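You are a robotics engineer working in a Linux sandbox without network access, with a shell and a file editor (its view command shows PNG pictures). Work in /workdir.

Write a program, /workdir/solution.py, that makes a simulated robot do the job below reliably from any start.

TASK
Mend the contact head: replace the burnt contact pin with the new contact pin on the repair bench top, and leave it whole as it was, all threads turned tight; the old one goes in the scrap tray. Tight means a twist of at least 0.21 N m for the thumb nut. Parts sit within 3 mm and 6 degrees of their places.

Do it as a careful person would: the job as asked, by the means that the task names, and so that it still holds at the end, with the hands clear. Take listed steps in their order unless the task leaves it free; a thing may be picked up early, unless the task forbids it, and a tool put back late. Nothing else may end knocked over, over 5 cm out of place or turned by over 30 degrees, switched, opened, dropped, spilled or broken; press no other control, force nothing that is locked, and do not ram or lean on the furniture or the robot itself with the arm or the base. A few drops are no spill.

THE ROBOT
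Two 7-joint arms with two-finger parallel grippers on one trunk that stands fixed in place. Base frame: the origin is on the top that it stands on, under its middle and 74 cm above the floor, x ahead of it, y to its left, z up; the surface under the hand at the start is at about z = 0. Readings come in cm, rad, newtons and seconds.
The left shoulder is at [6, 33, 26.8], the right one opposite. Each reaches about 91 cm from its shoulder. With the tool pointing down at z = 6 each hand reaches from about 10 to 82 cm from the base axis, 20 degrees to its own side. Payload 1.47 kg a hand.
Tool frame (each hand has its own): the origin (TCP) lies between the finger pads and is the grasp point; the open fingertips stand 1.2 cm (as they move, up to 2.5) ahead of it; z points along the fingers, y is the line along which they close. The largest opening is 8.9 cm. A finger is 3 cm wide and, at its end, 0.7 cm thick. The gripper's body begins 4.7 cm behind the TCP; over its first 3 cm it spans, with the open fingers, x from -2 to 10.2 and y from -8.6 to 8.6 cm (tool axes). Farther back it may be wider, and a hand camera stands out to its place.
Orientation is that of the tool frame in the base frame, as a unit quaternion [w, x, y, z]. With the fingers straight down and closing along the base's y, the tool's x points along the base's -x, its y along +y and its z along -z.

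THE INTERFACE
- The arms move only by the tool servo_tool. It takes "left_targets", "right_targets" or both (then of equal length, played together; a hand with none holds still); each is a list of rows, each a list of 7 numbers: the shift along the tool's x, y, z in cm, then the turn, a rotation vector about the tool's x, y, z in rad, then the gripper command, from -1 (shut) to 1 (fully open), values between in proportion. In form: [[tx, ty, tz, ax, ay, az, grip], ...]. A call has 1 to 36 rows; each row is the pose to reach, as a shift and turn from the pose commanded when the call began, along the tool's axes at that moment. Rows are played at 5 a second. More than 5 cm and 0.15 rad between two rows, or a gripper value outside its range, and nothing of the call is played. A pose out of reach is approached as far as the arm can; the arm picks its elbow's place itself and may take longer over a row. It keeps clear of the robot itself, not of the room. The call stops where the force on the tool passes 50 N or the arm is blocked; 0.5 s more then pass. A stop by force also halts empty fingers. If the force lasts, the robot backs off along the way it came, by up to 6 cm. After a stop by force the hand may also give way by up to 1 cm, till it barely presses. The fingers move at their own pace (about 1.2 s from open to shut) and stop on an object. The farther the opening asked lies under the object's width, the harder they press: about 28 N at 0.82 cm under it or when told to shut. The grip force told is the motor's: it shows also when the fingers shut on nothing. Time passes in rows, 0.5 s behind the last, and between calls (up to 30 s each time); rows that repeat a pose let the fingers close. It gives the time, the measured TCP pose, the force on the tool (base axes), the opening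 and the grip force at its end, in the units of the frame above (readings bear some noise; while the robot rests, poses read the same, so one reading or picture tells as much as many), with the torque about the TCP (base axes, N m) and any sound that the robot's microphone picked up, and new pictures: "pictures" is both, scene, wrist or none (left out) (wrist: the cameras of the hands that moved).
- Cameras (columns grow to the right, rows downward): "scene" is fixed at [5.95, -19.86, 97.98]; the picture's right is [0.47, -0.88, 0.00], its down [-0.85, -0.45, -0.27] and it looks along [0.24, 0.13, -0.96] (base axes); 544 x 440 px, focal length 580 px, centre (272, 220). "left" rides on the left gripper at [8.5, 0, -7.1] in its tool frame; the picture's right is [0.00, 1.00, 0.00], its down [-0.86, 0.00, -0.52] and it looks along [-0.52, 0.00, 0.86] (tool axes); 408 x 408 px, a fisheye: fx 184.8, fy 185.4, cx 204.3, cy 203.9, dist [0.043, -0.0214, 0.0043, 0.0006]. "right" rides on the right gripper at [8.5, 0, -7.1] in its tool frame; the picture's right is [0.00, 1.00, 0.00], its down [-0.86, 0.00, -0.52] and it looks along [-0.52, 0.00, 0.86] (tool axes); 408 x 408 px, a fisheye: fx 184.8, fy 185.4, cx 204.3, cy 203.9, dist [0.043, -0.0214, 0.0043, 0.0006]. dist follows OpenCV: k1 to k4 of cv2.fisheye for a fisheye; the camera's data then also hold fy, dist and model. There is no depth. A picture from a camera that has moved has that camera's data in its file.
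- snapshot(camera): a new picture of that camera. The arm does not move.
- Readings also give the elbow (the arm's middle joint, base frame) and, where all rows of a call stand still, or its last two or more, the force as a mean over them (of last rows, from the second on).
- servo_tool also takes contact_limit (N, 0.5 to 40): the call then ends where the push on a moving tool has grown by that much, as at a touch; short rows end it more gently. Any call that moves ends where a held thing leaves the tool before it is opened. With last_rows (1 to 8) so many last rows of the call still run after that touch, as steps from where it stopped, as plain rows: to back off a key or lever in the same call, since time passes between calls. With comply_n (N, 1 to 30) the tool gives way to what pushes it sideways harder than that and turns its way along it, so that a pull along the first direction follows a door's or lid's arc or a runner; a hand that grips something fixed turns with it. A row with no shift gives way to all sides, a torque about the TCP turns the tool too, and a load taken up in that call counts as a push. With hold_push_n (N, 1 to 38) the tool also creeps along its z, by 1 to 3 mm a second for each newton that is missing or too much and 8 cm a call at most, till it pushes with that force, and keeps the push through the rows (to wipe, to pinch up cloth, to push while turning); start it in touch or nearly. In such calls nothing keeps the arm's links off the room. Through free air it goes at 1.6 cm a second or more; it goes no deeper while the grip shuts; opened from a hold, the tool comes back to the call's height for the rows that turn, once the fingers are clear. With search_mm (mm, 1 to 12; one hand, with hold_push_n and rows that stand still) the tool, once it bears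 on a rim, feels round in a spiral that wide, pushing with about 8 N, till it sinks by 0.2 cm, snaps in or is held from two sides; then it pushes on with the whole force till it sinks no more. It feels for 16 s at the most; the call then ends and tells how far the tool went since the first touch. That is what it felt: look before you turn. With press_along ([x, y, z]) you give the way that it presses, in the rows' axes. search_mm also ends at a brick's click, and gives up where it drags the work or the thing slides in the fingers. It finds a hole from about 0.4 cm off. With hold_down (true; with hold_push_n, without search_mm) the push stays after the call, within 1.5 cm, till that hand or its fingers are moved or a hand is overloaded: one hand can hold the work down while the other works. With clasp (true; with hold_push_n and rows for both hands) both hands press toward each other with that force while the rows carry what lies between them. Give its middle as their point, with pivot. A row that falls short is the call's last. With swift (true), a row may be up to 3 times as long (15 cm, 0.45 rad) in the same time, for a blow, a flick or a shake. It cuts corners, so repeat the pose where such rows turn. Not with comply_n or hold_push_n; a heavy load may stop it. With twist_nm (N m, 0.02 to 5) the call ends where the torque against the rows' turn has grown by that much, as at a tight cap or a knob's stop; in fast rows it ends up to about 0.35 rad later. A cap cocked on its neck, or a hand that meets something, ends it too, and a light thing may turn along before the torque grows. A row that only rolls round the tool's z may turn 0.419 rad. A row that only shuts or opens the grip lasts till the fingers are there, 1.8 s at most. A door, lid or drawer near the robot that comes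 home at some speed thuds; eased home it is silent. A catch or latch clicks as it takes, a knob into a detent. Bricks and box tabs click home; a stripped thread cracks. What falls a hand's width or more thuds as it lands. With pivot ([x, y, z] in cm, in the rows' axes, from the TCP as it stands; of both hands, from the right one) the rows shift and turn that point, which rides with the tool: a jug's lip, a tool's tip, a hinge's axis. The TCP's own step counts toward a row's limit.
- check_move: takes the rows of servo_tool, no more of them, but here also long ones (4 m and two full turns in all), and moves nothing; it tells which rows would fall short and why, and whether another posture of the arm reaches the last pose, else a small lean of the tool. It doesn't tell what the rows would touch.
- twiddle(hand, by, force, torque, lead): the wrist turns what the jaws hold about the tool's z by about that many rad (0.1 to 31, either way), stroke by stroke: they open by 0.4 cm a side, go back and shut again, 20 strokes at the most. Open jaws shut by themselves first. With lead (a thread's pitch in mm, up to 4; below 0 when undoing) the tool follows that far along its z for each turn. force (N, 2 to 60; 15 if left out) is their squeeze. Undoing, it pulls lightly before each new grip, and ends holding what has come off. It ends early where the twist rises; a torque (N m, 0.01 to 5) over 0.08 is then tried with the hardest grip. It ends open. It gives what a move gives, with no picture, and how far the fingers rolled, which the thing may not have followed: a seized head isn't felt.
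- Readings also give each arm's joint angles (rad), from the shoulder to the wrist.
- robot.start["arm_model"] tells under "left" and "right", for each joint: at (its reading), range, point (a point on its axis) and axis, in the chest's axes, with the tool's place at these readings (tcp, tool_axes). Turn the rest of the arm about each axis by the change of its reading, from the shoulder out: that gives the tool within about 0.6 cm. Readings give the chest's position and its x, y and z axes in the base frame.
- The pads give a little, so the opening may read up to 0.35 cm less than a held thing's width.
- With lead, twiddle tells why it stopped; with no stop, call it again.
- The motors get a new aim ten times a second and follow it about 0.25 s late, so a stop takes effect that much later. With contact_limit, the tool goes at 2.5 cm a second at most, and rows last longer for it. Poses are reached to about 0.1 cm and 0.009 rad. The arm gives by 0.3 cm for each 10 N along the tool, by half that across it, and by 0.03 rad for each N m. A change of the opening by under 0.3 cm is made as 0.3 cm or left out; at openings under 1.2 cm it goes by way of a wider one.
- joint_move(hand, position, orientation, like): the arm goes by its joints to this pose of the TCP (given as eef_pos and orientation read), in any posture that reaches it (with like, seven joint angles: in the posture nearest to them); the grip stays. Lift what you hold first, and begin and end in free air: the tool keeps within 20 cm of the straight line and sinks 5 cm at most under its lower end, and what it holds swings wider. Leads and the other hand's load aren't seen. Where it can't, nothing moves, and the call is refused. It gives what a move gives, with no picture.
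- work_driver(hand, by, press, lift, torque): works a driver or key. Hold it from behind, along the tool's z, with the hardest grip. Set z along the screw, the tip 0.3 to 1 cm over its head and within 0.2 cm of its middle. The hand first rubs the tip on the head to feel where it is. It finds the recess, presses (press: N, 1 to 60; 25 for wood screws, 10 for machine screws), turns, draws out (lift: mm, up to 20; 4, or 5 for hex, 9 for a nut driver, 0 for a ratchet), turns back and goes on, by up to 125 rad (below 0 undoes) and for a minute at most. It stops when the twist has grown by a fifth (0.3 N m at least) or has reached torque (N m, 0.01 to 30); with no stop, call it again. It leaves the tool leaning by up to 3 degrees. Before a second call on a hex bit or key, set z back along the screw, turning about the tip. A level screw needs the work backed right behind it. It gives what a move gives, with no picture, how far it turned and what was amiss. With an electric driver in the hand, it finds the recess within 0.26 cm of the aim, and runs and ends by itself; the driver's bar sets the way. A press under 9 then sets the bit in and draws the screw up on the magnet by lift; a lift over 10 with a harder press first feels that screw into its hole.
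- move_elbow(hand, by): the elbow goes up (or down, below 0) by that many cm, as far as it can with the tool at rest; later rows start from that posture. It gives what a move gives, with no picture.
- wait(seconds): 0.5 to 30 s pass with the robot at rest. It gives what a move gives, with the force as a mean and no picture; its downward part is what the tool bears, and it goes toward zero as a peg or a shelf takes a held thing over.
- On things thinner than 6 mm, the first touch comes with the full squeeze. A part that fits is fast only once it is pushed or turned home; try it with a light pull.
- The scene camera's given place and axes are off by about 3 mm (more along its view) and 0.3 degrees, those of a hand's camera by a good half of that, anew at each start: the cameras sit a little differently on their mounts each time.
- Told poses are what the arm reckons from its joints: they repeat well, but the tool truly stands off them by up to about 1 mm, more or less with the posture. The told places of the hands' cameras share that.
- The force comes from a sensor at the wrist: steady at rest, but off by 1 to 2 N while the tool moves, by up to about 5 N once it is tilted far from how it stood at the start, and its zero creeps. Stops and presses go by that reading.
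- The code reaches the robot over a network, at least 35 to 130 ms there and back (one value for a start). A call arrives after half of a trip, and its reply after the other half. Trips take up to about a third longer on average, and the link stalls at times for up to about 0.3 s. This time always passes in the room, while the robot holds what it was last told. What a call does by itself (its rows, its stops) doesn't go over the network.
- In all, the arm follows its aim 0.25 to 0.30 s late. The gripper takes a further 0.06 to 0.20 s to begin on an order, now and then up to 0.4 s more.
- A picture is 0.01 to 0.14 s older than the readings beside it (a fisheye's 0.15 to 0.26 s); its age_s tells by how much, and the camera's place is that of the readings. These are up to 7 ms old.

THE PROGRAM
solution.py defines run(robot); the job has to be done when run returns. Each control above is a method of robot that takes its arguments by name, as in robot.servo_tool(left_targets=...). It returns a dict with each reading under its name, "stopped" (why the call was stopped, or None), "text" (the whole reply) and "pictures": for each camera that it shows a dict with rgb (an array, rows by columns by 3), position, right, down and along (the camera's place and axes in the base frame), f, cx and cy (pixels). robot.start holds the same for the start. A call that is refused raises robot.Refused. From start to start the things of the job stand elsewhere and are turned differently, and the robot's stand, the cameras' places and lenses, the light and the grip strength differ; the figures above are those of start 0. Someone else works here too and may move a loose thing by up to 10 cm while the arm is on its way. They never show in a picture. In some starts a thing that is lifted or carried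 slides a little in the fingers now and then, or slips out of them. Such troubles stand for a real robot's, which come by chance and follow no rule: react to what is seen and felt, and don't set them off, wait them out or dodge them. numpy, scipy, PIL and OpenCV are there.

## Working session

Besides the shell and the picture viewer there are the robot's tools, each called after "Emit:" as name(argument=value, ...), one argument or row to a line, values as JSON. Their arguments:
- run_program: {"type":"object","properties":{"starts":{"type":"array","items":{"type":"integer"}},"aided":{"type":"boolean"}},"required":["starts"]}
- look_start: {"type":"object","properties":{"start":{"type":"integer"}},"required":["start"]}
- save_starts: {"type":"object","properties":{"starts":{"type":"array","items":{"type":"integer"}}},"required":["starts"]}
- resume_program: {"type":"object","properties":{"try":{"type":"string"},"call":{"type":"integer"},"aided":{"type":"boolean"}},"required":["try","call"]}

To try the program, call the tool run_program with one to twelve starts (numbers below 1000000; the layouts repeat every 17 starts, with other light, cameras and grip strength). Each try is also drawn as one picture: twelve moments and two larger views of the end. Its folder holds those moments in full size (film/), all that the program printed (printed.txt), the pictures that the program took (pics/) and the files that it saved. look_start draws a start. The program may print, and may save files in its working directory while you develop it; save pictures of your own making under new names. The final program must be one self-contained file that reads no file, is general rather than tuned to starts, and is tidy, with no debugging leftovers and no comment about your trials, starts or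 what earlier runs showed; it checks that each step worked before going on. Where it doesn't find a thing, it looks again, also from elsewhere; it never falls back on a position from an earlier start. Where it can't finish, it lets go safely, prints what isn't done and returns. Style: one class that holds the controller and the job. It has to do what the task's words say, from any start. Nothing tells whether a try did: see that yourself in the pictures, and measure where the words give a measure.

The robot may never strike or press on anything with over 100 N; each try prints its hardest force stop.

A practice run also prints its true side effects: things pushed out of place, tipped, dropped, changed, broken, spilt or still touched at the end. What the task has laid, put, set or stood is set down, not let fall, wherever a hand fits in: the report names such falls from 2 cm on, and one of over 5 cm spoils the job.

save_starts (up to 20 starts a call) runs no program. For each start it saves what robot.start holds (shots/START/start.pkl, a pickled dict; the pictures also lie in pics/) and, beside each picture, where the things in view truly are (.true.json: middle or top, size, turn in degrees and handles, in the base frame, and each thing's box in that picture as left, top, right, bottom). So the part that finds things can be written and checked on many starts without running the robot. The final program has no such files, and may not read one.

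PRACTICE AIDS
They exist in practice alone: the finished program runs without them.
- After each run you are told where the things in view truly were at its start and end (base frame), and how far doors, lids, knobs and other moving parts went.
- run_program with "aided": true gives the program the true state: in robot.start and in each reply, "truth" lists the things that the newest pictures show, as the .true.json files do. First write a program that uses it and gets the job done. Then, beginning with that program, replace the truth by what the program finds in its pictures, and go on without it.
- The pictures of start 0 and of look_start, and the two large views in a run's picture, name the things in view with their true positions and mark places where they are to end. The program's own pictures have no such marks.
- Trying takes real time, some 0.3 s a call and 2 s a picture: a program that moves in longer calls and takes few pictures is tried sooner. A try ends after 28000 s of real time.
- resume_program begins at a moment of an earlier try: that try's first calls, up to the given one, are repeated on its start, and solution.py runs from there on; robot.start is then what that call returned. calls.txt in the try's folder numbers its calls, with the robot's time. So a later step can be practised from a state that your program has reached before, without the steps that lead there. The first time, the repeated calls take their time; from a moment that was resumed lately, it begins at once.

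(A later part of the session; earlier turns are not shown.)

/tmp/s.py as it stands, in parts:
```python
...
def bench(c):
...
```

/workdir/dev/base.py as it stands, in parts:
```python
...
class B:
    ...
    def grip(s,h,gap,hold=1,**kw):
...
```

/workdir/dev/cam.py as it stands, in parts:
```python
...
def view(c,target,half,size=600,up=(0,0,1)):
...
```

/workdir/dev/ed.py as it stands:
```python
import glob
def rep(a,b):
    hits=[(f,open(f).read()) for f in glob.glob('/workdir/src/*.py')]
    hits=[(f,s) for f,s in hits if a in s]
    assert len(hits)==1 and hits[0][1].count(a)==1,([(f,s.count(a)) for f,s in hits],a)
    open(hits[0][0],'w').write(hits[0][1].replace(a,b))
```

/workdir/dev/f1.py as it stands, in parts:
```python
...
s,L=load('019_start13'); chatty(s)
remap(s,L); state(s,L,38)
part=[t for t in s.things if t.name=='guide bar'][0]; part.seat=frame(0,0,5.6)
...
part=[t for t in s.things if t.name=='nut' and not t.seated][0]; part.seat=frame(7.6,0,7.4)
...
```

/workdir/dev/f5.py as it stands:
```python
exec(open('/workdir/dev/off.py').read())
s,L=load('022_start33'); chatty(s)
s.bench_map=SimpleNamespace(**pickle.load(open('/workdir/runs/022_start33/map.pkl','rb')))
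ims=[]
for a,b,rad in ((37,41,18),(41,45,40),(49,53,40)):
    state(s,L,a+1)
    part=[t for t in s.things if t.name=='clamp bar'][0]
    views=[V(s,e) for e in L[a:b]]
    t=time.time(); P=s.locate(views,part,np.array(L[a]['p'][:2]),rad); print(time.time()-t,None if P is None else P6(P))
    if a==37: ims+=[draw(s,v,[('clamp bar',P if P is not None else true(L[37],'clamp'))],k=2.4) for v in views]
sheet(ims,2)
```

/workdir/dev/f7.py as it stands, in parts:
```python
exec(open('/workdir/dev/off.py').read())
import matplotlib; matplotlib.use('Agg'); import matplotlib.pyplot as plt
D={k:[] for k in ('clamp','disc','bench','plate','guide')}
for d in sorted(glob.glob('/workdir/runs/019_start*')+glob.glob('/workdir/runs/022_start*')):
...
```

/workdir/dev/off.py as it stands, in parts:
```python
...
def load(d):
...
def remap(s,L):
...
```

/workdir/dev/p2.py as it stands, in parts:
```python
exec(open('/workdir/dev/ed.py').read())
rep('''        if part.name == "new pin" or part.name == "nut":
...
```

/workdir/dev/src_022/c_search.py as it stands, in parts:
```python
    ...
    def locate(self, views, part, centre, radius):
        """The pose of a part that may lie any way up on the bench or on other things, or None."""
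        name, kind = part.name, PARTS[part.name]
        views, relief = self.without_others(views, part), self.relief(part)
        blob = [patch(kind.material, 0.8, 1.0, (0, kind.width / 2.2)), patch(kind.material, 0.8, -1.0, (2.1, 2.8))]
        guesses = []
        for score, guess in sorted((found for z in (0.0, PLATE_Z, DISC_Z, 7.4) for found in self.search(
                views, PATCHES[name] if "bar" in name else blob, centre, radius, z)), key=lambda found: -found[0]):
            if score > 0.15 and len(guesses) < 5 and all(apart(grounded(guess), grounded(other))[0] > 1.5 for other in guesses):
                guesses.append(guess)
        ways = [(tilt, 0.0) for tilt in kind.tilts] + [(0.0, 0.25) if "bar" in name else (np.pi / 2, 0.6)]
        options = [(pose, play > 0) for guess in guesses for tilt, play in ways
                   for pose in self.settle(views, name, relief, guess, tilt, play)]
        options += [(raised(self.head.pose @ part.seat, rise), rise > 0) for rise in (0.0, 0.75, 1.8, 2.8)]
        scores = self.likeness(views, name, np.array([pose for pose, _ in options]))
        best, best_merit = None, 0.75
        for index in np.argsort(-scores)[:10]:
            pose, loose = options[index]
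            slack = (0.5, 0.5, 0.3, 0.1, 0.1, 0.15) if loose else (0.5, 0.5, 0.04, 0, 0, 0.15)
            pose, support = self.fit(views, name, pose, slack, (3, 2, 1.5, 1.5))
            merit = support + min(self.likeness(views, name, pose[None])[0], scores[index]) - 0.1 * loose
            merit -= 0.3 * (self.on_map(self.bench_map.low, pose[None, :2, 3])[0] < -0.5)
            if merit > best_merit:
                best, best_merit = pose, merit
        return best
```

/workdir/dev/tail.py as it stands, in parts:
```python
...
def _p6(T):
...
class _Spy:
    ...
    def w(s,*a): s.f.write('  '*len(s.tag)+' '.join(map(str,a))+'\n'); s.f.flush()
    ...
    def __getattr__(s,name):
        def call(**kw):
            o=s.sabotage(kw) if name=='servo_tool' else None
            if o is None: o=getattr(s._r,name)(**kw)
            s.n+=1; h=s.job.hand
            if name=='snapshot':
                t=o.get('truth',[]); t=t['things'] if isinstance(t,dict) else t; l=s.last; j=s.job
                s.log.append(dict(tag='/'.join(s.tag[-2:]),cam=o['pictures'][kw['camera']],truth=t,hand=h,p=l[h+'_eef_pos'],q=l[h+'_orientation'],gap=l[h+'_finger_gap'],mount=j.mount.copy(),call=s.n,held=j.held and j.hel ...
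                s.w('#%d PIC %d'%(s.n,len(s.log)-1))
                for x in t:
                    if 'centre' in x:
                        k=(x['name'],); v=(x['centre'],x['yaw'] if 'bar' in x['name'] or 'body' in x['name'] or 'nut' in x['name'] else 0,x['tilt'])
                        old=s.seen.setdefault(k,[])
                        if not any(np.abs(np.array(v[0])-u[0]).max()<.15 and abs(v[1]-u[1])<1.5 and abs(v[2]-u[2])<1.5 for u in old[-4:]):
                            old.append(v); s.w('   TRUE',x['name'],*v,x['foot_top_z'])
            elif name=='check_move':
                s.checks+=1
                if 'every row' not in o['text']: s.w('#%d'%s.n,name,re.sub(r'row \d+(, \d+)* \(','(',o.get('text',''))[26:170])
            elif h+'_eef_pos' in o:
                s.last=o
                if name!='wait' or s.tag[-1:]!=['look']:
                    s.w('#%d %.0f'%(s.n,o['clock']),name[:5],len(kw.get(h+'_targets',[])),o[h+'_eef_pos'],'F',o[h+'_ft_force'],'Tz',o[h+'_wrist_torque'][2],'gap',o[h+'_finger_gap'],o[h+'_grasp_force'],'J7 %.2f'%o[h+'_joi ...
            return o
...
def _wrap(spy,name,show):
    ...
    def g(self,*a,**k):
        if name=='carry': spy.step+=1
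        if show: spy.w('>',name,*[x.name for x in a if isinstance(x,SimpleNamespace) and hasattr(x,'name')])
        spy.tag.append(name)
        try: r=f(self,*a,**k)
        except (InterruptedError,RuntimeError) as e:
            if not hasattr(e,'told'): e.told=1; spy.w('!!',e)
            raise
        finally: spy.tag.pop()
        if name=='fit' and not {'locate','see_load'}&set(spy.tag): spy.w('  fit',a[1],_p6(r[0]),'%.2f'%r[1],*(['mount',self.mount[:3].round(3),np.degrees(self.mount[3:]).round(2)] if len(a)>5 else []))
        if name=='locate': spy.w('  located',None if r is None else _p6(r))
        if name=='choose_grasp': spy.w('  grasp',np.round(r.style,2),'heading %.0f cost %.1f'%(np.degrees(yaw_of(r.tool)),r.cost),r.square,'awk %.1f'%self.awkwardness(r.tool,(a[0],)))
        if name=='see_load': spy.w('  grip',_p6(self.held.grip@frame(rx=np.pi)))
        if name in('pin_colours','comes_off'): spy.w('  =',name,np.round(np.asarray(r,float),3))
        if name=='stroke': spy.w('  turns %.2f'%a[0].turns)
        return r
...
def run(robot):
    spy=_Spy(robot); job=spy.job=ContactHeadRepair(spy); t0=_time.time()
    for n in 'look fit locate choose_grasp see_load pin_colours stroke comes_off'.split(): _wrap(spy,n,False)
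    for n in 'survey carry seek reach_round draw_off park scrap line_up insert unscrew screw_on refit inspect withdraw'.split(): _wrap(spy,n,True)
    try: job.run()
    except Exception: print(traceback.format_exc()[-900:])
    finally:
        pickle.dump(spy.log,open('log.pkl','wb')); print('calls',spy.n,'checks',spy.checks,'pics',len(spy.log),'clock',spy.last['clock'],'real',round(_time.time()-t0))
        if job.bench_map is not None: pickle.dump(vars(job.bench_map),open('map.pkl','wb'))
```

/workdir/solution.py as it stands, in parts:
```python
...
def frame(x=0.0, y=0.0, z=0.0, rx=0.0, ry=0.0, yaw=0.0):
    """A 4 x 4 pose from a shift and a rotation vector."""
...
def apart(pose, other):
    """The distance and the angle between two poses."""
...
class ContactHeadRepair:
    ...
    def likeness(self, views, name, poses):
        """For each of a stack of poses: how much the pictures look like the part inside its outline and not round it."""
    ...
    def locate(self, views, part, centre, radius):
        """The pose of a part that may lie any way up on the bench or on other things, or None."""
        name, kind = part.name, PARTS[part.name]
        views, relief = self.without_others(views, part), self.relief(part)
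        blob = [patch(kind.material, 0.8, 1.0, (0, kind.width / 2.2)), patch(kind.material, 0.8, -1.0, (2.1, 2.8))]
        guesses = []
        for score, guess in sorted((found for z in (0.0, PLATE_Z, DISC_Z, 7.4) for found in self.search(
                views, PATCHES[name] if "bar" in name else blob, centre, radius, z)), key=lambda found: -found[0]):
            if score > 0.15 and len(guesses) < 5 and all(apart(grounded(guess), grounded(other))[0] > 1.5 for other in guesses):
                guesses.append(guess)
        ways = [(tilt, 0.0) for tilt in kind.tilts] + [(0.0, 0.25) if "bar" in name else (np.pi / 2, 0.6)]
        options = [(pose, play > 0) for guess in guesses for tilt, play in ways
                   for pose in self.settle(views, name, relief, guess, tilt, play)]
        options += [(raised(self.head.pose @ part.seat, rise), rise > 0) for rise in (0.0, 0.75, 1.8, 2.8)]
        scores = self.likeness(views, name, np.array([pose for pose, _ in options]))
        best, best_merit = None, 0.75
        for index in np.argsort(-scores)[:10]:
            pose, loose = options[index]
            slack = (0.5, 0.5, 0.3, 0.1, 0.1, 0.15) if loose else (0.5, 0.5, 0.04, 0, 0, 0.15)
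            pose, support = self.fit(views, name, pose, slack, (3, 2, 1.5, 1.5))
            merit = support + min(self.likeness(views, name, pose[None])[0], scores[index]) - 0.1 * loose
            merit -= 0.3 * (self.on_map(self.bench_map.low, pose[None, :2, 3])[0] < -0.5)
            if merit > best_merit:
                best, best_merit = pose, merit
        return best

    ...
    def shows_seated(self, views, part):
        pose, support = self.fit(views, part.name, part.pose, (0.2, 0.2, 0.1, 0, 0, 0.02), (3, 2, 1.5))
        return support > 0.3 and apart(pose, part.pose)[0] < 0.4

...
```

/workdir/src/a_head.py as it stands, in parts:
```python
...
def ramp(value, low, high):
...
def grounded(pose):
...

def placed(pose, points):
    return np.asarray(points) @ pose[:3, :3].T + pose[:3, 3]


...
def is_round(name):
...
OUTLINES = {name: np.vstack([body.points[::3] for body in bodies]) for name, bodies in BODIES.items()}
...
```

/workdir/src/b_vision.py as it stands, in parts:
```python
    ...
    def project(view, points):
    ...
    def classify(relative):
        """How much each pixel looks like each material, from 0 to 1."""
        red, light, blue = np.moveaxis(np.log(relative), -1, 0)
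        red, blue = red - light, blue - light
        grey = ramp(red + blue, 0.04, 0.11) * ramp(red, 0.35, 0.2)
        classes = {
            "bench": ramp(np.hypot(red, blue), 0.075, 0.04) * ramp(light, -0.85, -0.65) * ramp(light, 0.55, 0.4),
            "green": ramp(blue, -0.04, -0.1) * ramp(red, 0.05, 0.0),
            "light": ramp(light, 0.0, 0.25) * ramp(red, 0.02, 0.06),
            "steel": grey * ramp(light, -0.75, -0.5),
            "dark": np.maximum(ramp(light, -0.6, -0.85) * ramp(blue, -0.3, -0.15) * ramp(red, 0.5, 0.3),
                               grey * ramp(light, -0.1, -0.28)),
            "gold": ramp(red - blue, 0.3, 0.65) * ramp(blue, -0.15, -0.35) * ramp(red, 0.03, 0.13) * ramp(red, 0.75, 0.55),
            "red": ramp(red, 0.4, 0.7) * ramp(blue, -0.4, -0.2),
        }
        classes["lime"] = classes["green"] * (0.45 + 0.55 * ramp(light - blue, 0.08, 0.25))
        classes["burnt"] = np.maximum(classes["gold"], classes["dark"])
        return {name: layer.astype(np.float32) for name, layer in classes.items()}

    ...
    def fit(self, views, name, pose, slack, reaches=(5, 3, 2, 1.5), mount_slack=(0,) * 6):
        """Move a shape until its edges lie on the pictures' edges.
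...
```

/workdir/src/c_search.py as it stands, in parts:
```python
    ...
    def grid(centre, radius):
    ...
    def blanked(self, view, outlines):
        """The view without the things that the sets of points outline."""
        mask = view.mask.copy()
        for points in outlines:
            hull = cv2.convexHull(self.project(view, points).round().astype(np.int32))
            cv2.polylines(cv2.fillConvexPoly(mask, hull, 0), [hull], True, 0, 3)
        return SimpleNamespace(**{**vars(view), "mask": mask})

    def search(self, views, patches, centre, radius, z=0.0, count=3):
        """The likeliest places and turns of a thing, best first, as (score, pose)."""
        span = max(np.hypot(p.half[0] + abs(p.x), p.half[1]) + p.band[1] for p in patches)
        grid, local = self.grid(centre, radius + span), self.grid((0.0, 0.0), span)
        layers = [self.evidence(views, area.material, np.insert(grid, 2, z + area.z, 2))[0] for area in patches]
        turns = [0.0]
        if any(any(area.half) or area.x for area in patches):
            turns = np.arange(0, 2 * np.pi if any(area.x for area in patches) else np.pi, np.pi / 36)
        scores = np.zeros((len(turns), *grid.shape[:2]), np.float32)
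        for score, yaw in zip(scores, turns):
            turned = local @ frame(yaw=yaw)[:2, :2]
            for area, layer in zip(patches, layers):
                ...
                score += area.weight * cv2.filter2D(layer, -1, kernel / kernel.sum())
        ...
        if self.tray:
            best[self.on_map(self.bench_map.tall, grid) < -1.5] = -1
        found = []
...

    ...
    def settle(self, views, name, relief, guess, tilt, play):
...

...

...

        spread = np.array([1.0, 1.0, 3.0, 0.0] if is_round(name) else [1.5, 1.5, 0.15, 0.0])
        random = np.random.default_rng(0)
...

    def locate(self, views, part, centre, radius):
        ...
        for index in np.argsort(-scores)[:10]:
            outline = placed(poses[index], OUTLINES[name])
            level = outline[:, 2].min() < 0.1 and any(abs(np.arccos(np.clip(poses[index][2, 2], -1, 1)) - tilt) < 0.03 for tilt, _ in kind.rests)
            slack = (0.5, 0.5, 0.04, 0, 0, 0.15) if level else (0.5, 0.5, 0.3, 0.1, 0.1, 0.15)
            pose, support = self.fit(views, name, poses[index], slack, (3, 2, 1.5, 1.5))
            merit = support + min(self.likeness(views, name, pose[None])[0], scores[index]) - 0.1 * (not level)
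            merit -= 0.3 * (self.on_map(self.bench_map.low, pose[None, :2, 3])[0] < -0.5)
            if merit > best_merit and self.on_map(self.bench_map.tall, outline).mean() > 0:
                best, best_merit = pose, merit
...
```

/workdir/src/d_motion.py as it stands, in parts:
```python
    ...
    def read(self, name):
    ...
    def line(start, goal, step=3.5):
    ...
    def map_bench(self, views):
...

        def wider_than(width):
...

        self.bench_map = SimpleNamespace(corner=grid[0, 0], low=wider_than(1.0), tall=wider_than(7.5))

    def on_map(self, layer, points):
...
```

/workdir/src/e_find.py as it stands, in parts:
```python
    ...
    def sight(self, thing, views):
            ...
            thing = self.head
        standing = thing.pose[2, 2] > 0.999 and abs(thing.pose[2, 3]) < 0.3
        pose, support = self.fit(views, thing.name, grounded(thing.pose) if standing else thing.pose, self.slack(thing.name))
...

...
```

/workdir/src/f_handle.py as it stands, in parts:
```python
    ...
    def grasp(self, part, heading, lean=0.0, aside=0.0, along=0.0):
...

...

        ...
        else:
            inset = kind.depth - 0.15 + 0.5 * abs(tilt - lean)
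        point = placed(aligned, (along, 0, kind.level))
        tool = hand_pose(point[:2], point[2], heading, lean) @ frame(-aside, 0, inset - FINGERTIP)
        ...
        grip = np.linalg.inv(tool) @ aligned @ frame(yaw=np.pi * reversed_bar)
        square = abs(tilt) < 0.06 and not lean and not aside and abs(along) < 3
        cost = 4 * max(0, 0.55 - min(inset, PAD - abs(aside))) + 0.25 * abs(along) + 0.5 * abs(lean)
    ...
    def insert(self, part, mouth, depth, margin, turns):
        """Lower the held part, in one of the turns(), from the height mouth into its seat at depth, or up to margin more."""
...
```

View /workdir/pics/a.png

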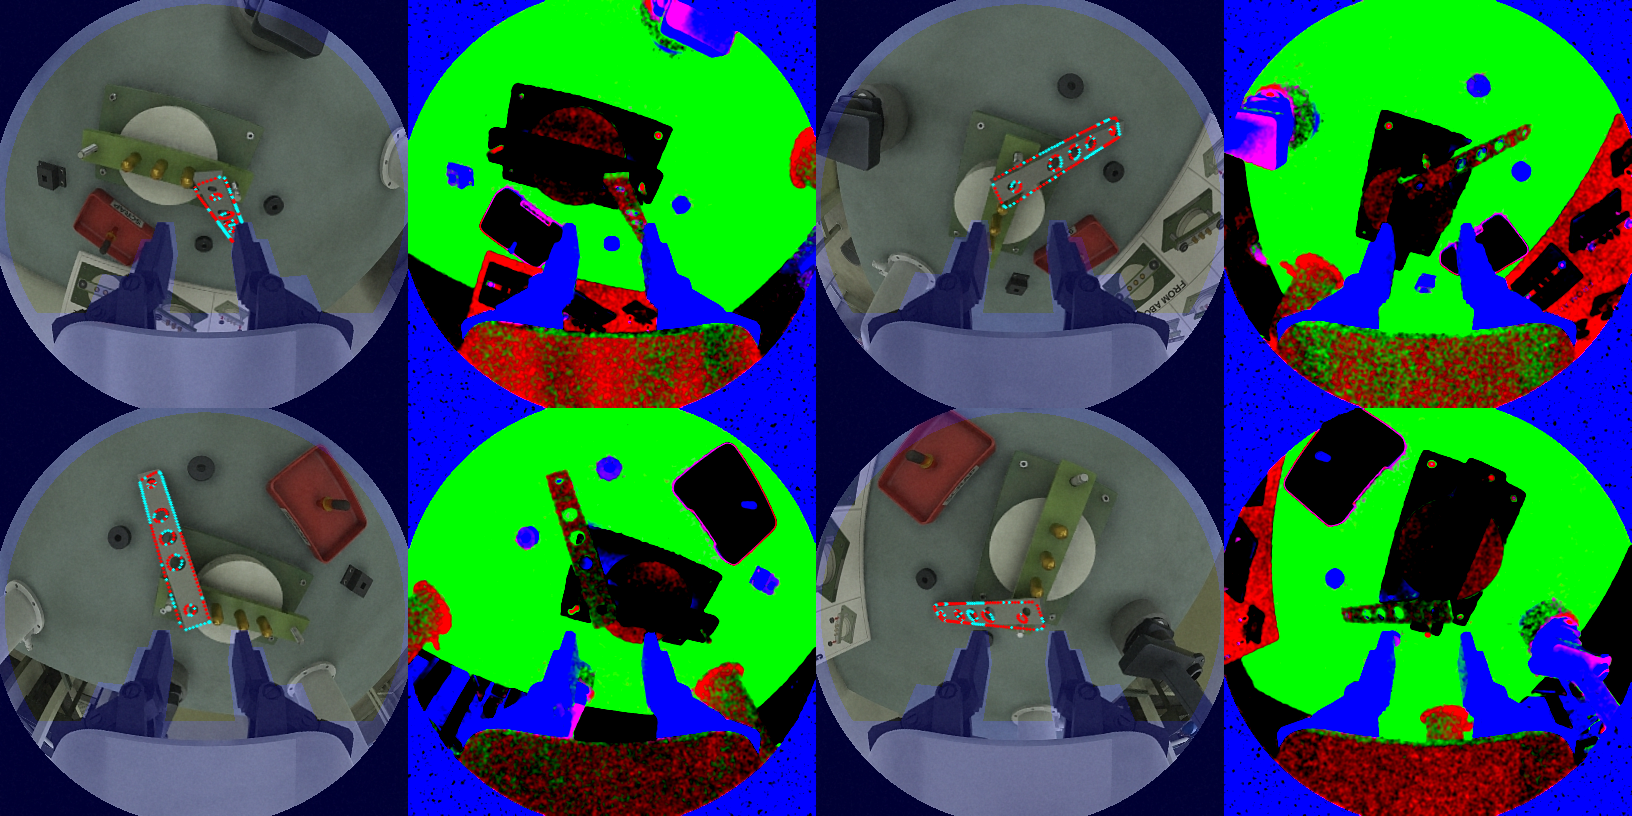

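```bash
cd /workdir && python3 - <<'EOF'
s=open('dev/f7.py').read()
s=s.replace("import matplotlib; matplotlib.use('Agg'); import matplotlib.pyplot as plt\n","")
s=s[:s.index('f,ax=')]+'''pickle.dump(D,open('/workdir/dev/tints.pkl','wb'))
im=np.full((800,900,3),255,np.uint8); P=lambda r,b:(int((r+.15)*2000),int((.15-b)*2000))
for t in np.arange(-.3,.31,.05):
    cv2.line(im,P(t,-1),P(t,1),(220,220,220)); cv2.line(im,P(-1,t),P(1,t),(220,220,220)); cv2.putText(im,'%.2f'%t,P(t,.135),0,.4,(0,0,0)); cv2.putText(im,'%.2f'%t,P(-.15,t),0,.4,(0,0,0))
for j,((k,v),c) in enumerate(zip(D.items(),((0,0,255),(0,160,255),(0,0,0),(0,160,0),(255,0,0)))):
    cv2.putText(im,k,(780,60+20*j),0,.6,c,2)
    for r,b,l in v: cv2.circle(im,P(r,b),2,c,-1)
cv2.drawMarker(im,P(.07,-.02),(255,0,255),cv2.MARKER_CROSS,20,2)
cv2.imwrite('/workdir/pics/a.png',im)
'''
open('dev/f7.py','w').write(s)
EOF
python3 dev/f7.py
```

```text
(no output)
```

View /workdir/pics/a.png

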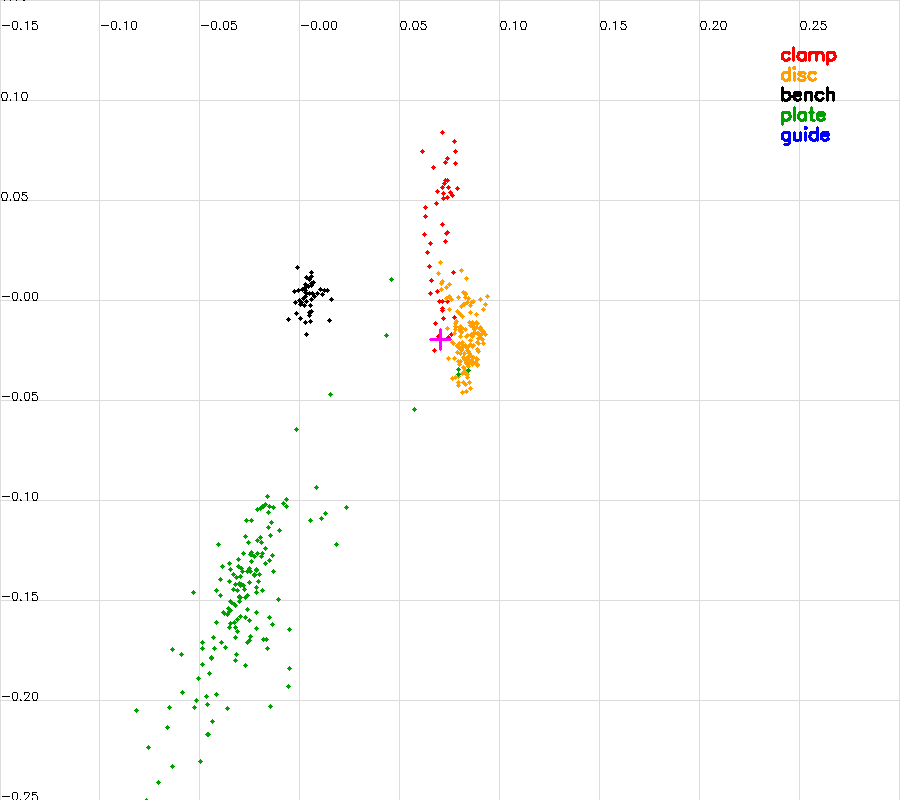

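```bash
cd /workdir && python3 - <<'EOF'
exec(open('/workdir/dev/ed.py').read())
rep('''"steel": grey * ramp(light, -0.75, -0.5),''','''"steel": ramp(red, 0.025, 0.055) * ramp(red, 0.25, 0.15) * ramp(blue, -0.1, -0.05) * ramp(light, -0.75, -0.5),''')
EOF
python3 dev/f5.py
```

```text
    [26.4  3.5  4.4 -0.  28.6 39.3] -> [26.15  3.27  4.47 -2.22 28.9  39.79] loose sup 0.49 like 0.69 0.65
    [26.3  3.5  4.4  0.  28.6 39.2] -> [26.11  3.29  4.4  -2.11 28.47 39.31] loose sup 0.52 like 0.69 0.65
    [25.6  2.8  4.8  0.  31.5 40.5] -> [25.73  2.9   4.86  0.77 29.85 40.28] loose sup 0.46 like 0.57 0.59
    [24.4 -4.9  5.   0.   0.  91. ] -> [24.5  -4.95  5.1   1.26 -0.82 91.19] loose sup 0.38 like 0.35 0.35
    [24.4 -4.9  5.   0.   0.  90.7] -> [24.5  -4.95  5.11  0.8  -0.81 91.14] loose sup 0.38 like 0.35 0.35
    [17.3 -5.6  5.5  0.  -5.7 86.1] -> [17.24 -5.87  5.42 -7.38 -6.31 86.37] loose sup 0.35 like 0.31 0.27
    [20.8 -6.2  9.4  0.   0.  90.2] -> [20.88 -6.18  9.39 -8.15 -0.46 89.58] loose sup 0.30 like 0.02 0.05
    [20.8 -6.2  8.4  0.   0.  90.2] -> [ 20.84  -6.35   8.29 -11.9   -0.07  90.02] loose sup 0.37 like -0.03 -0.05
    [20.8 -6.2  7.4  0.   0.  90.2] -> [20.87 -6.24  7.4   1.72 -0.5  90.49] loose sup 0.43 like -0.13 -0.11
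    [20.8 -6.2  6.6  0.   0.  90.2] -> [20.76 -6.12  6.68 -1.71  0.44 90.35] loose sup 0.38 like -0.16 -0.17
2.480159044265747 [26.113  3.287  4.398 -2.112 28.473 39.306]
    [ 47.9 -12.8   0.    0.    0.   87.9] -> [ 48.35 -12.84   0.     0.     0.    88.14] level sup 0.63 like 0.59 0.30
    [ 47.8 -12.8   0.   -0.    0.   87.6] -> [ 48.35 -12.85   0.     0.     0.    88.14] level sup 0.63 like 0.59 0.30
    [ 47.9 -11.3   0.    0.    0.   87.6] -> [ 48.4  -11.35   0.01   0.     0.    88.14] level sup 0.60 like 0.54 0.25
    [48.  -8.   0.   0.   0.  87.1] -> [48.5  -8.04  0.    0.    0.   88.2 ] level sup 0.60 like 0.53 0.28
    [48.1 -6.2  0.   0.   0.  86.4] -> [48.55 -6.33  0.01  0.    0.   88.19] level sup 0.60 like 0.52 0.30
    [48.3 -3.1  0.   0.   0.  87.3] -> [48.65 -3.23  0.    0.    0.   88.3 ] level sup 0.55 like 0.49 0.32
    [20.8 -6.2  9.4  0.   0.  90.1] -> [20.89 -6.27  9.16 -0.88 -1.06 90.98] loose sup 0.36 like -0.09 -0.09
    [20.8 -6.2  6.6  0.   0.  90.1] -> [20.84 -6.03  6.96 -8.15 -3.32 89.75] loose sup 0.42 like -0.14 -0.15
    [20.8 -6.2  8.4  0.   0.  90.1] -> [20.62 -6.11  7.58 16.6   1.63 90.29] loose sup 0.36 like -0.16 -0.14
    [20.8 -6.2  7.3  0.   0.  90.1] -> [20.84 -6.07  7.08 -4.1  -0.38 90.56] loose sup 0.41 like -0.19 -0.17
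6.121515274047852 None
    [ 47.9 -12.4   0.    0.    0.   88.3] -> [ 48.33 -12.37   0.02   0.     0.    88.27] level sup 0.63 like 0.61 0.33
    [ 47.9 -12.2   0.    0.    0.   88.3] -> [ 48.33 -12.36   0.02   0.     0.    88.28] level sup 0.62 like 0.60 0.33
    [48.  -7.4  0.   0.   0.  87.3] -> [48.49 -7.36  0.02  0.    0.   88.32] level sup 0.58 like 0.51 0.28
    [48.1 -6.1  0.   0.   0.  87. ] -> [48.53 -6.    0.02  0.    0.   88.23] level sup 0.61 like 0.50 0.29
    [48.3 -3.   0.   0.   0.  87.6] -> [48.63 -2.99  0.02  0.    0.   88.18] level sup 0.58 like 0.48 0.30
    [48.6  7.5  0.   0.   0.  89.7] -> [48.95  7.25  0.01  0.    0.   88.38] level sup 0.56 like 0.39 0.29
    [20.8 -6.2  9.4  0.   0.  90.1] -> [ 20.98  -6.39   9.6  -11.39   2.55  90.8 ] loose sup 0.40 like -0.11 -0.09
    [20.8 -6.2  6.6  0.   0.  90.1] -> [ 21.05  -6.23   6.48 -10.11   2.78  90.07] loose sup 0.47 like -0.13 -0.11
    [20.8 -6.2  8.4  0.   0.  90.1] -> [20.71 -6.34  7.94 -7.47 -1.28 90.47] loose sup 0.47 like -0.15 -0.16
    [20.8 -6.2  7.3  0.   0.  90.1] -> [ 20.97  -6.25   7.2  -13.6   -1.1   89.93] loose sup 0.40 like -0.18 -0.11
5.595747709274292 None
```

View /workdir/pics/a.png

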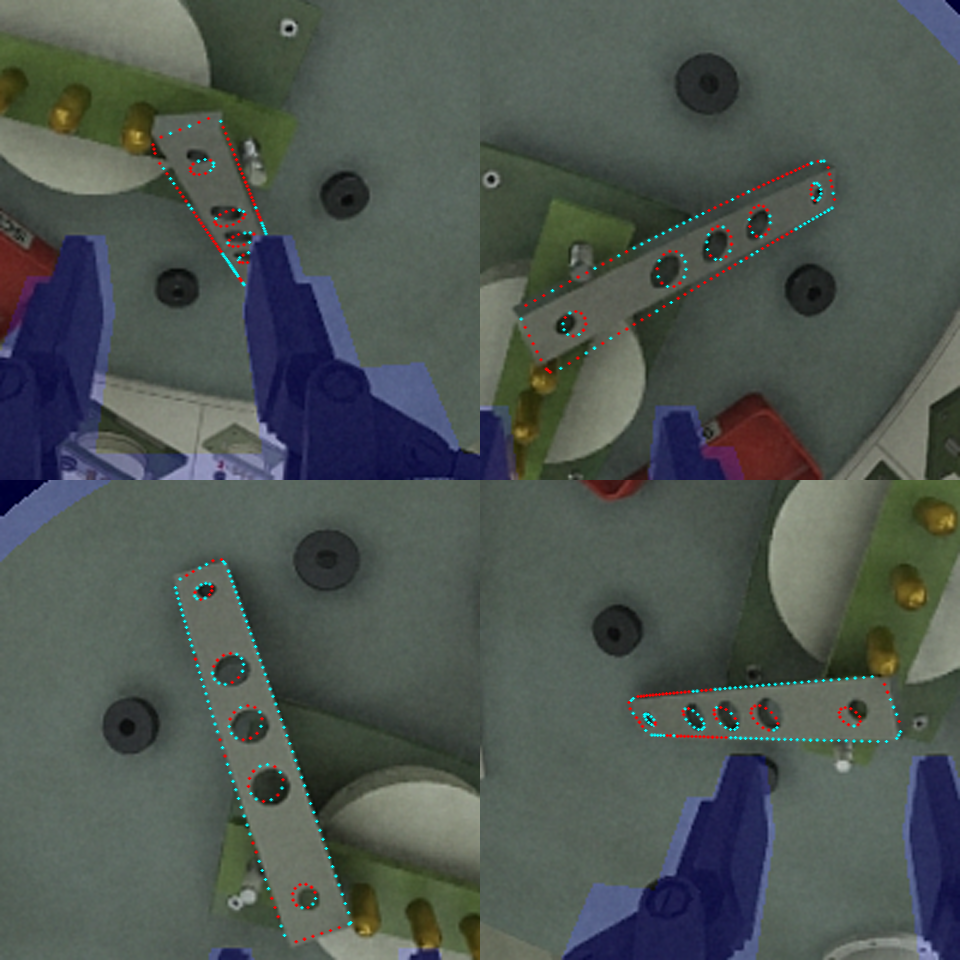

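```bash
cd /workdir && python3 - <<'EOF'
exec(open('/workdir/dev/ed.py').read())
rep("best[self.on_map(self.bench_map.tall, grid) < -1.5] = -1","best[self.on_map(self.bench_map.tall, grid) < 0] = -1")
rep("[1.5, 1.5, 0.15, 0.0]","[1.5, 1.5, 0.15, 0.15]")
rep("pose, support = self.fit(views, name, poses[index], slack, (3, 2, 1.5, 1.5))","pose, support = self.fit(views, name, poses[index], slack, (4, 3, 3, 2, 2, 1.5))")
rep('''            level = outline[:, 2].min() < 0.1 and any(abs(np.arccos(np.clip(poses[index][2, 2], -1, 1)) - tilt) < 0.03 for tilt, _ in kind.rests)
''','''            tilt = np.arccos(np.clip(poses[index][2, 2], -1, 1))
            level = is_round(name) and outline[:, 2].min() < 0.1 and any(abs(tilt - rest[0]) < 0.03 for rest in kind.rests)
''')
EOF
python3 dev/f5.py; python3 dev/f1.py
```

```text
    [26.2  3.4  4.7 22.2 28.6 38.9] -> [25.89  3.32  4.79 38.63 26.5  38.8 ] loose sup 0.64 like 0.82 0.66
    [26.1  3.3  4.3 14.9 25.8 37.4] -> [25.86  3.31  4.39 18.75 26.23 38.65] loose sup 0.89 like 0.77 0.71
    [25.3  2.6  4.8  1.5 31.5 40. ] -> [25.33  2.55  5.05 -7.17 29.69 40.24] loose sup 0.46 like 0.55 0.55
    [24.4 -4.9  5.1  4.8  0.  90.7] -> [24.42 -4.8   5.04  9.43  0.31 90.61] loose sup 0.35 like 0.36 0.34
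    [24.4 -5.   5.1  2.4  0.  91.1] -> [24.53 -4.92  5.15 -3.76 -1.27 91.11] loose sup 0.39 like 0.36 0.33
    [17.4 -5.5  5.7 -5.8 -5.7 86.6] -> [ 17.68  -5.63   5.75 -16.36  -3.61  89.34] loose sup 0.36 like 0.31 0.27
    [20.8 -6.2  9.4  0.   0.  90.2] -> [20.83 -6.22  9.32 -6.32 -0.69 89.07] loose sup 0.31 like 0.02 0.04
    [20.8 -6.2  8.4  0.   0.  90.2] -> [20.78 -6.39  8.18 -5.41 -0.74 89.86] loose sup 0.38 like -0.03 -0.05
    [20.8 -6.2  7.4  0.   0.  90.2] -> [20.78 -6.31  7.24  7.53 -2.28 89.86] loose sup 0.38 like -0.13 -0.11
    [20.8 -6.2  6.6  0.   0.  90.2] -> [20.79 -6.13  6.63 -3.62  0.25 90.45] loose sup 0.36 like -0.16 -0.17
2.8038978576660156 [25.863  3.309  4.393 18.751 26.233 38.653]
    [26.3  3.3  4.5 -5.3 28.6 38.8] -> [25.87  3.3   4.23 14.53 26.13 38.69] loose sup 0.89 like 0.71 0.72
    [ 47.8 -12.8   0.    1.7   0.   87.6] -> [ 48.16 -12.98  -0.42  23.53   1.24  87.33] loose sup 0.63 like 0.59 0.23
    [ 47.8 -12.9   0.    0.6   0.   87.6] -> [ 48.22 -13.22  -0.44  21.64  -0.49  88.45] loose sup 0.66 like 0.59 0.23
    [ 47.8 -12.8   0.    1.7   0.   88. ] -> [ 48.13 -12.94  -0.36  23.49   1.13  87.42] loose sup 0.64 like 0.59 0.23
    [ 47.8 -12.1   0.1   2.6   0.   88.1] -> [ 47.78 -12.38   0.06  25.52   6.52  83.54] loose sup 0.57 like 0.57 0.26
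    [48.  -6.6  0.1  2.4  0.  86.8] -> [48.31 -6.92 -0.38 24.6   2.43 86.78] loose sup 0.60 like 0.51 0.16
    [20.8 -6.2  9.4  0.   0.  90.1] -> [20.44 -6.33  8.6  20.95 -5.53 91.66] loose sup 0.34 like -0.09 -0.08
    [20.8 -6.2  6.6  0.   0.  90.1] -> [20.27 -6.16  5.89 17.9  -0.59 90.7 ] loose sup 0.58 like -0.14 -0.16
    [20.8 -6.2  8.4  0.   0.  90.1] -> [ 20.93  -6.04   7.27 -13.64  -0.4   90.59] loose sup 0.42 like -0.16 -0.13
    [20.8 -6.2  7.3  0.   0.  90.1] -> [ 20.86  -6.03   7.04 -11.    -3.47  89.7 ] loose sup 0.42 like -0.19 -0.14
6.177140951156616 [25.866  3.299  4.226 14.533 26.127 38.695]
    [ 47.7 -12.5   0.2   6.9   0.   88.3] -> [ 47.98 -12.41  -0.34  30.89   2.84  86.65] loose sup 0.65 like 0.61 0.21
    [ 47.8 -10.1   0.1   6.2   0.   87.6] -> [ 47.56 -10.22   0.36  32.87   8.41  83.06] loose sup 0.58 like 0.54 0.15
    [47.8 -8.4  0.2  8.7  0.  87.7] -> [48.08 -7.93 -0.3  31.5   0.07 88.22] loose sup 0.64 like 0.51 0.12
    [ 48.6   7.    0.6 -25.6   0.   88.9] -> [ 48.92   6.82   0.5  -29.26   2.72  86.43] loose sup 0.57 like 0.51 0.49
    [48.  -5.2  0.1  4.3  0.  88. ] -> [48.23 -5.44 -0.43 31.47  0.81 87.87] loose sup 0.61 like 0.49 0.11
    [ 48.5   1.    0.3 -12.1   0.   88.2] -> [ 48.6    0.81   0.65 -24.36   0.1   88.24] loose sup 0.61 like 0.46 0.46
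    [20.8 -6.2  9.4  0.   0.  90.1] -> [21.11 -6.63 10.09 -7.48  2.66 89.86] loose sup 0.43 like -0.11 -0.10
    [20.8 -6.2  6.6  0.   0.  90.1] -> [ 21.19  -6.1    6.14 -17.3    0.76  90.88] loose sup 0.55 like -0.13 -0.12
    [20.8 -6.2  8.4  0.   0.  90.1] -> [20.75 -6.23  7.5  -5.3  -5.24 90.75] loose sup 0.44 like -0.15 -0.16
    [20.8 -6.2  7.3  0.   0.  90.1] -> [ 21.    -6.27   7.1  -10.75  -0.27  90.15] loose sup 0.44 like -0.18 -0.12
5.997753620147705 None
    [ 18.2  -5.8   0.2   7.6   0.  139.7] -> [ 18.16  -5.69  -0.03  -2.52  -0.58 140.06] loose sup 0.84 like 0.92 0.87
    [ 16.8  -4.7   0.2   7.3   0.  140.4] -> [ 17.18  -4.96  -0.07   3.54  -0.44 140.13] loose sup 0.56 like 0.70 0.69
    [ 20.   -7.3   0.1   3.3   0.  139.8] -> [ 20.29  -7.41   0.05  -5.43  -0.2  140.07] loose sup 0.55 like 0.70 0.62
    [20.8 14.   8.4  0.   0.  89.9] -> [20.54 14.03  7.95 15.36 -1.03 90.14] loose sup 0.26 like 0.02 0.02
    [20.8 14.   7.4  0.   0.  89.9] -> [20.65 14.04  7.53  4.1   0.14 89.77] loose sup 0.23 like 0.01 0.00
    [20.8 14.   5.6  0.   0.  89.9] -> [20.76 13.94  5.62 -1.3  -3.52 89.33] loose sup 0.20 like -0.01 -0.01
    [20.8 14.   6.3  0.   0.  89.9] -> [20.62 13.98  6.5  10.08  2.38 90.59] loose sup 0.20 like -0.04 -0.03
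1.9585559368133545 [ 18.16   -5.689  -0.029  -2.517  -0.58  140.06 ]
    [  35.   -34.3    1.5 -180.    -0.   148.5] -> [ 34.98 -34.33   1.47 180.    -0.   148.11] level sup 1.00 like 0.93 0.92
    [  35.   -34.2    0.     0.     0.  -179.2] -> [  34.98  -34.33   -0.04    0.      0.   -178.72] level sup 0.69 like 0.86 0.85
    [ 45.3 -24.7   1.5 180.   -0.   -6.7] -> [ 45.18 -24.57   1.47 180.    -0.    -6.19] level sup 0.27 like 0.50 0.47
    [  45.3  -24.7    1.5 -180.    -0.  -149.5] -> [  45.18  -24.56    1.47 -180.     -0.   -148.59] level sup 0.28 like 0.49 0.46
    [ 34.2 -33.5   1.5  28.   90.    0. ] -> [ 34.33 -33.48   1.5   28.5   90.     0.  ] level sup 0.40 like 0.49 0.47
    [ 45.4 -24.7   1.5 180.   -0.  130. ] -> [  45.18  -24.57    1.47 -180.     -0.    129.31] level sup 0.28 like 0.49 0.44
    [ 45.1 -24.7   0.   -0.    0.    7.9] -> [ 45.01 -24.85  -0.     0.     0.     8.57] level sup 0.20 like 0.48 0.45
    [ 45.1 -24.8   0.   -0.    0.   81.4] -> [ 45.01 -24.77  -0.01  -0.     0.    81.91] level sup 0.19 like 0.47 0.46
    [ 45.1 -24.8   0.    0.    0.   56.3] -> [ 45.02 -24.87   0.     0.     0.    56.53] level sup 0.24 like 0.46 0.44
    [  47.4  -26.7    1.5 -180.    -0.  -164.8] -> [  47.63  -27.05    1.48 -180.     -0.   -165.98] level sup 0.25 like 0.46 0.38
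2.106109380722046 [ 34.977 -34.328   1.473 180.     -0.    148.105] [{'name': 'thumb nut', 'centre': [13.3, -6.4, 0.8], 'size': [3.0, 3.0, 1.5], 'yaw': -83.0, 'tilt': 0, 'foot_top_z': [0.0, 1.5]}, {'name': 'thumb nut', 'centre': [34.8, -34.4, 0.8], 'size': [3.0, 3.0, 1.5], 'yaw': -179.0, 'tilt': 180, 'foot_top_z': [0.0, 1.5]}]sol:571: UserWarning: Gimbal lock detected. Setting third angle to zero since it is not possible to uniquely determine all angles.
```

```bash
cd /workdir && python3 - <<'EOF'
exec(open('/workdir/dev/ed.py').read())
rep('''        """The view without the things that the sets of points outline."""
        mask = view.mask.copy()
''','''        """The view without the bulky things on the bench map and the things that the sets of points outline."""
        mask = view.mask.copy()
        if self.tray:
            columns, rows = self.project(view, self.bench_map.bulk).round().astype(int).clip(0, len(mask) - 1).T
            mask[rows, columns] = 0
            mask = np.minimum(view.mask, cv2.morphologyEx(mask, cv2.MORPH_OPEN, np.ones((5, 5))))
''')
rep('''        self.bench_map = SimpleNamespace(corner=grid[0, 0], low=wider_than(1.0), tall=wider_than(7.5))
''','''        tall = wider_than(7.5)
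        self.bench_map = SimpleNamespace(corner=grid[0, 0], low=wider_than(1.0), tall=tall,
                                         bulk=np.insert(grid[(tall < 0.5) & (tall > -20)], 2, 0.0, 1))
''')
rep('''            outline = placed(poses[index], OUTLINES[name])
            tilt = np.arccos(np.clip(poses[index][2, 2], -1, 1))
            level = is_round(name) and outline[:, 2].min() < 0.1 and any(abs(tilt - rest[0]) < 0.03 for rest in kind.rests)
''','''            pose = grounded(poses[index]) if stands(poses[index]) else poses[index]
            level = (placed(pose, OUTLINES[name])[:, 2].min() < 0.1
                     and any(abs(pose[2, :3] @ (-np.cos(tilt), 0, -np.sin(tilt))) < 0.03 for tilt, _ in kind.rests))
''')
rep("self.fit(views, name, poses[index], slack,","self.fit(views, name, pose, slack,")
rep("if merit > best_merit and self.on_map(self.bench_map.tall, outline).mean() > 0:","if merit > best_merit:")
rep('''def placed(pose, points):''','''def stands(pose):
    """Whether a pose is about upright and on the bench."""
    return pose[2, 2] > 0.985 and abs(pose[2, 3]) < 0.3


def placed(pose, points):''')
rep("standing = thing.pose[2, 2] > 0.999 and abs(thing.pose[2, 3]) < 0.3","standing = stands(thing.pose)")
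rep('''            inset = kind.depth - 0.15 + 0.5 * abs(tilt - lean)
''','''            inset = kind.depth - 0.15 + 0.5 * abs(tilt - lean) + kind.width / 2 * abs(part.pose[2, 1])
''')
rep("square = abs(tilt) < 0.06 and not lean","square = axis[2] > 0.998 and not lean")
rep("any(abs(pose[2, :3] @ (-np.cos(tilt), 0, -np.sin(tilt))) < 0.03 for tilt, _ in kind.rests)","any(pose[2, :3] @ (-np.sin(tilt), 0, np.cos(tilt)) > 0.9995 for tilt, _ in kind.rests)")
s=open('/workdir/dev/f5.py').read()
s=s.replace("s.bench_map=SimpleNamespace(**pickle.load(open('/workdir/runs/022_start33/map.pkl','rb')))","remap(s,L)")
open('/workdir/dev/f5.py','w').write(s)
EOF
python3 dev/f5.py | grep -v "^    \[ *20.8"; python3 dev/f1.py 2>&1 | grep -v "^    \[ *20.8" | cut -c1-150
```

```text
    [26.2  3.4  4.7 22.2 28.6 38.9] -> [25.89  3.32  4.79 38.63 26.5  38.8 ] loose sup 0.64 like 0.82 0.66
    [26.1  3.3  4.3 14.9 25.8 37.4] -> [25.86  3.31  4.39 18.75 26.23 38.65] loose sup 0.89 like 0.77 0.71
    [25.3  2.6  4.8  1.5 31.5 40. ] -> [25.33  2.55  5.05 -7.17 29.69 40.24] loose sup 0.46 like 0.55 0.55
    [24.4 -4.9  5.1  4.8  0.  90.7] -> [24.42 -4.8   5.04  9.43  0.31 90.61] loose sup 0.35 like 0.36 0.34
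    [24.4 -5.   5.1  2.4  0.  91.1] -> [24.53 -4.92  5.15 -3.76 -1.27 91.11] loose sup 0.39 like 0.36 0.33
    [17.4 -5.5  5.7 -5.8 -5.7 86.6] -> [ 17.68  -5.63   5.75 -16.36  -3.61  89.34] loose sup 0.36 like 0.31 0.27
4.677331447601318 [25.863  3.309  4.393 18.751 26.233 38.653]
    [26.1  3.3  4.3 22.9 25.8 38.4] -> [25.83  3.34  4.31 20.08 26.21 38.72] loose sup 0.84 like 0.83 0.73
    [26.2  3.4  4.3 17.1 25.8 38.2] -> [25.85  3.32  4.26 17.4  26.16 38.71] loose sup 0.87 like 0.80 0.72
    [26.3  3.3  4.5 -5.3 28.6 38.8] -> [25.87  3.3   4.23 14.53 26.13 38.69] loose sup 0.89 like 0.71 0.72
    [25.3  2.5  5.  -8.6 31.5 39.1] -> [ 25.01   2.37   4.93 -12.76  25.39  38.58] loose sup 0.56 like 0.60 0.55
    [21.9 -0.2  7.3  0.7 31.5 39.2] -> [21.96  0.13  6.84 13.3  28.16 38.98] loose sup 0.56 like 0.50 0.47
    [24.4 -6.4  5.1 -3.   0.  91. ] -> [23.91 -5.88  5.98  6.43  0.47 89.83] loose sup 0.51 like 0.40 0.24
7.835262060165405 [25.866  3.299  4.226 14.533 26.127 38.695]
    [26.2  3.4  4.4  8.8 25.8 38.6] -> [25.82  3.28  4.48 19.65 26.33 38.79] loose sup 0.84 like 0.78 0.73
    [ -3.2 -33.    0.    0.    0.   32.3] -> [ -3.56 -32.93   0.01   0.     0.    30.44] level sup 0.40 like 0.31 0.34
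    [ -3.7 -32.9   0.    0.    0.   28.5] -> [ -3.59 -32.92   0.01   0.     0.    30.35] level sup 0.41 like 0.33 0.31
    [ -1.8 -32.1   0.    0.    0.   32.8] -> [ -2.36 -32.27   0.     0.     0.    30.31] level sup 0.40 like 0.33 0.24
    [  1.6 -49.6   0.3 -13.2   0.  116.7] -> [  1.48 -49.34   0.19  -9.76  -5.01 114.68] loose sup 0.17 like 0.21 0.06
    [  6.1 -47.6   0.    0.    0.   79.9] -> [  6.39 -47.    -0.     0.     0.    78.57] level sup 0.28 like 0.20 0.12
7.735178709030151 [25.815  3.28   4.483 19.655 26.33  38.788]
sol:580: UserWarning: Gimbal lock detected. Setting third angle to zero since it is not possible to uniquely determine all angles.
    [ 18.2  -5.8   0.    0.    0.  139.7] -> [ 18.12  -5.71  -0.03   0.     0.   140.09] level sup 0.84 like 0.89 0.88
    [ 16.8  -4.7   0.    0.    0.  140.4] -> [ 17.2   -4.94  -0.02   0.     0.   140.15] level sup 0.57 like 0.68 0.70
    [ 20.   -7.3   0.    0.    0.  139.8] -> [ 20.27  -7.5   -0.     0.     0.   140.1 ] level sup 0.54 like 0.68 0.65
3.1094822883605957 [ 18.12   -5.705  -0.03    0.      0.    140.092]
    [  35.   -34.3    1.5 -180.    -0.   148.5] -> [ 34.98 -34.33   1.47 180.    -0.   148.11] level sup 1.00 like 0.93 0.92
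    [  35.   -34.2    0.     0.     0.  -179.2] -> [  34.98  -34.33   -0.04    0.      0.   -178.72] level sup 0.69 like 0.86 0.85
    [ 45.3 -24.7   1.5 180.   -0.   -6.7] -> [ 45.18 -24.57   1.47 180.    -0.    -6.19] level sup 0.27 like 0.50 0.47
    [  45.3  -24.7    1.5 -180.    -0.  -149.5] -> [  45.18  -24.56    1.47 -180.     -0.   -148.59] level sup 0.28 like 0.49 0.46
    [ 34.2 -33.5   1.5  28.   90.    0. ] -> [ 34.33 -33.48   1.5   28.5   90.     0.  ] level sup 0.40 like 0.49 0.47
    [ 45.4 -24.7   1.5 180.   -0.  130. ] -> [  45.18  -24.57    1.47 -180.     -0.    129.31] level sup 0.28 like 0.49 0.44
    [ 45.1 -24.7   0.    0.    0.    7.9] -> [ 45.01 -24.85  -0.     0.     0.     8.57] level sup 0.20 like 0.48 0.45
    [ 45.1 -24.8   0.    0.    0.   81.4] -> [ 45.01 -24.77  -0.01   0.     0.    81.91] level sup 0.19 like 0.47 0.46
    [ 45.1 -24.8   0.    0.    0.   56.3] -> [ 45.02 -24.87   0.     0.     0.    56.53] level sup 0.24 like 0.46 0.44
    [  47.4  -26.7    1.5 -180.    -0.  -164.8] -> [  47.63  -27.05    1.48 -180.     -0.   -165.98] level sup 0.25 like 0.46 0.38
3.191967487335205 [ 34.977 -34.328   1.473 180.     -0.    148.105] [{'name': 'thumb nut', 'centre': [13.3, -6.4, 0.8], 'size': [3.0, 3.0, 1.5], 'yaw'
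```

```bash
cd /workdir && python3 - <<'EOF'
exec(open('/workdir/dev/ed.py').read())
rep("best, best_merit = None, 0.75","best, best_merit = None, 0.85")
rep("        return support > 0.3 and apart(pose, part.pose)[0] < 0.4","        return support + self.likeness(views, part.name, pose[None])[0] > 0.8 and apart(pose, part.pose)[0] < 0.4")
s=open('/workdir/dev/tail.py').read()
s=s.replace("_p6(self.held.grip@frame(rx=np.pi))","_p6(a[1].grip@frame(rx=np.pi))")
s=s.replace("'J7 %.2f'%o[h+'_joint angles'][6]","'J5-7 %.1f %.1f %.2f'%tuple(o[h+'_joint angles'][4:])")
s=s.replace("        if name=='stroke'","        if name=='shows_seated': spy.w('  seated',a[1].name,r,'like %.2f'%self.likeness(a[0],a[1].name,a[1].pose[None])[0])\n        if name=='stroke'")
s=s.replace("'look fit locate","'look fit shows_seated locate")
open('/workdir/dev/tail.py','w').write(s)
EOF
cat dev/f2.py; cat build.sh; ./build.sh; python3 -m pyflakes solution.py 2>&1 | head
```

```text
exec(open('/workdir/dev/off.py').read())
import warnings; warnings.simplefilter('ignore')
for d in sorted(glob.glob('/workdir/runs/019_*')):
    s,L=load(d.split('/')[-1]); out=[]
    for i,e in enumerate(L):
        if e['tag'] in('refit/look','screw_on/look'):
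            state(s,L,i); v=V(s,e); k=len(out)
            name=['new pin','guide bar','clamp bar','nut','nut'][k]
            part=[t for t in s.things if t.name==name and t.seated][-1]
            P=part.pose
            if name=='new pin': P=[t for t in L[7]['things'] if t[0]=='burnt pin'][0][1]
            if name=='nut': P=min([s.head.pose@frame(x,0,7.4) for x in(-7.6,7.6)],key=lambda T:np.linalg.norm(T[:2,3]-e['p'][:2]))
            if 'bar' in name: P=s.head.pose@frame(0,0,5.6+(k==2))
            p,sup=s.fit([v],name,P,(0.2,0.2,0.1,0,0,0.02),(3,2,1.5))
            out.append('%s %.2f/%.2f/L%.2f'%(name[:5],sup,apart(p,P)[0],s.likeness([v],name,P[None])[0]))
    print(d[-7:],*out)
#!/bin/sh
# ./build.sh final | ./build.sh ["(steps, count, salt, (min_cm, max_cm))"]
cd /workdir
if [ "$1" = final ]; then cat src/*.py > solution.py; else cat src/*.py dev/tail.py | sed "s/__DROPS__/${1:-None}/" > solution.py; fi
python3 -m py_compile solution.py && wc -l solution.py
1532 solution.py
python3.13: No module named pyflakes
```

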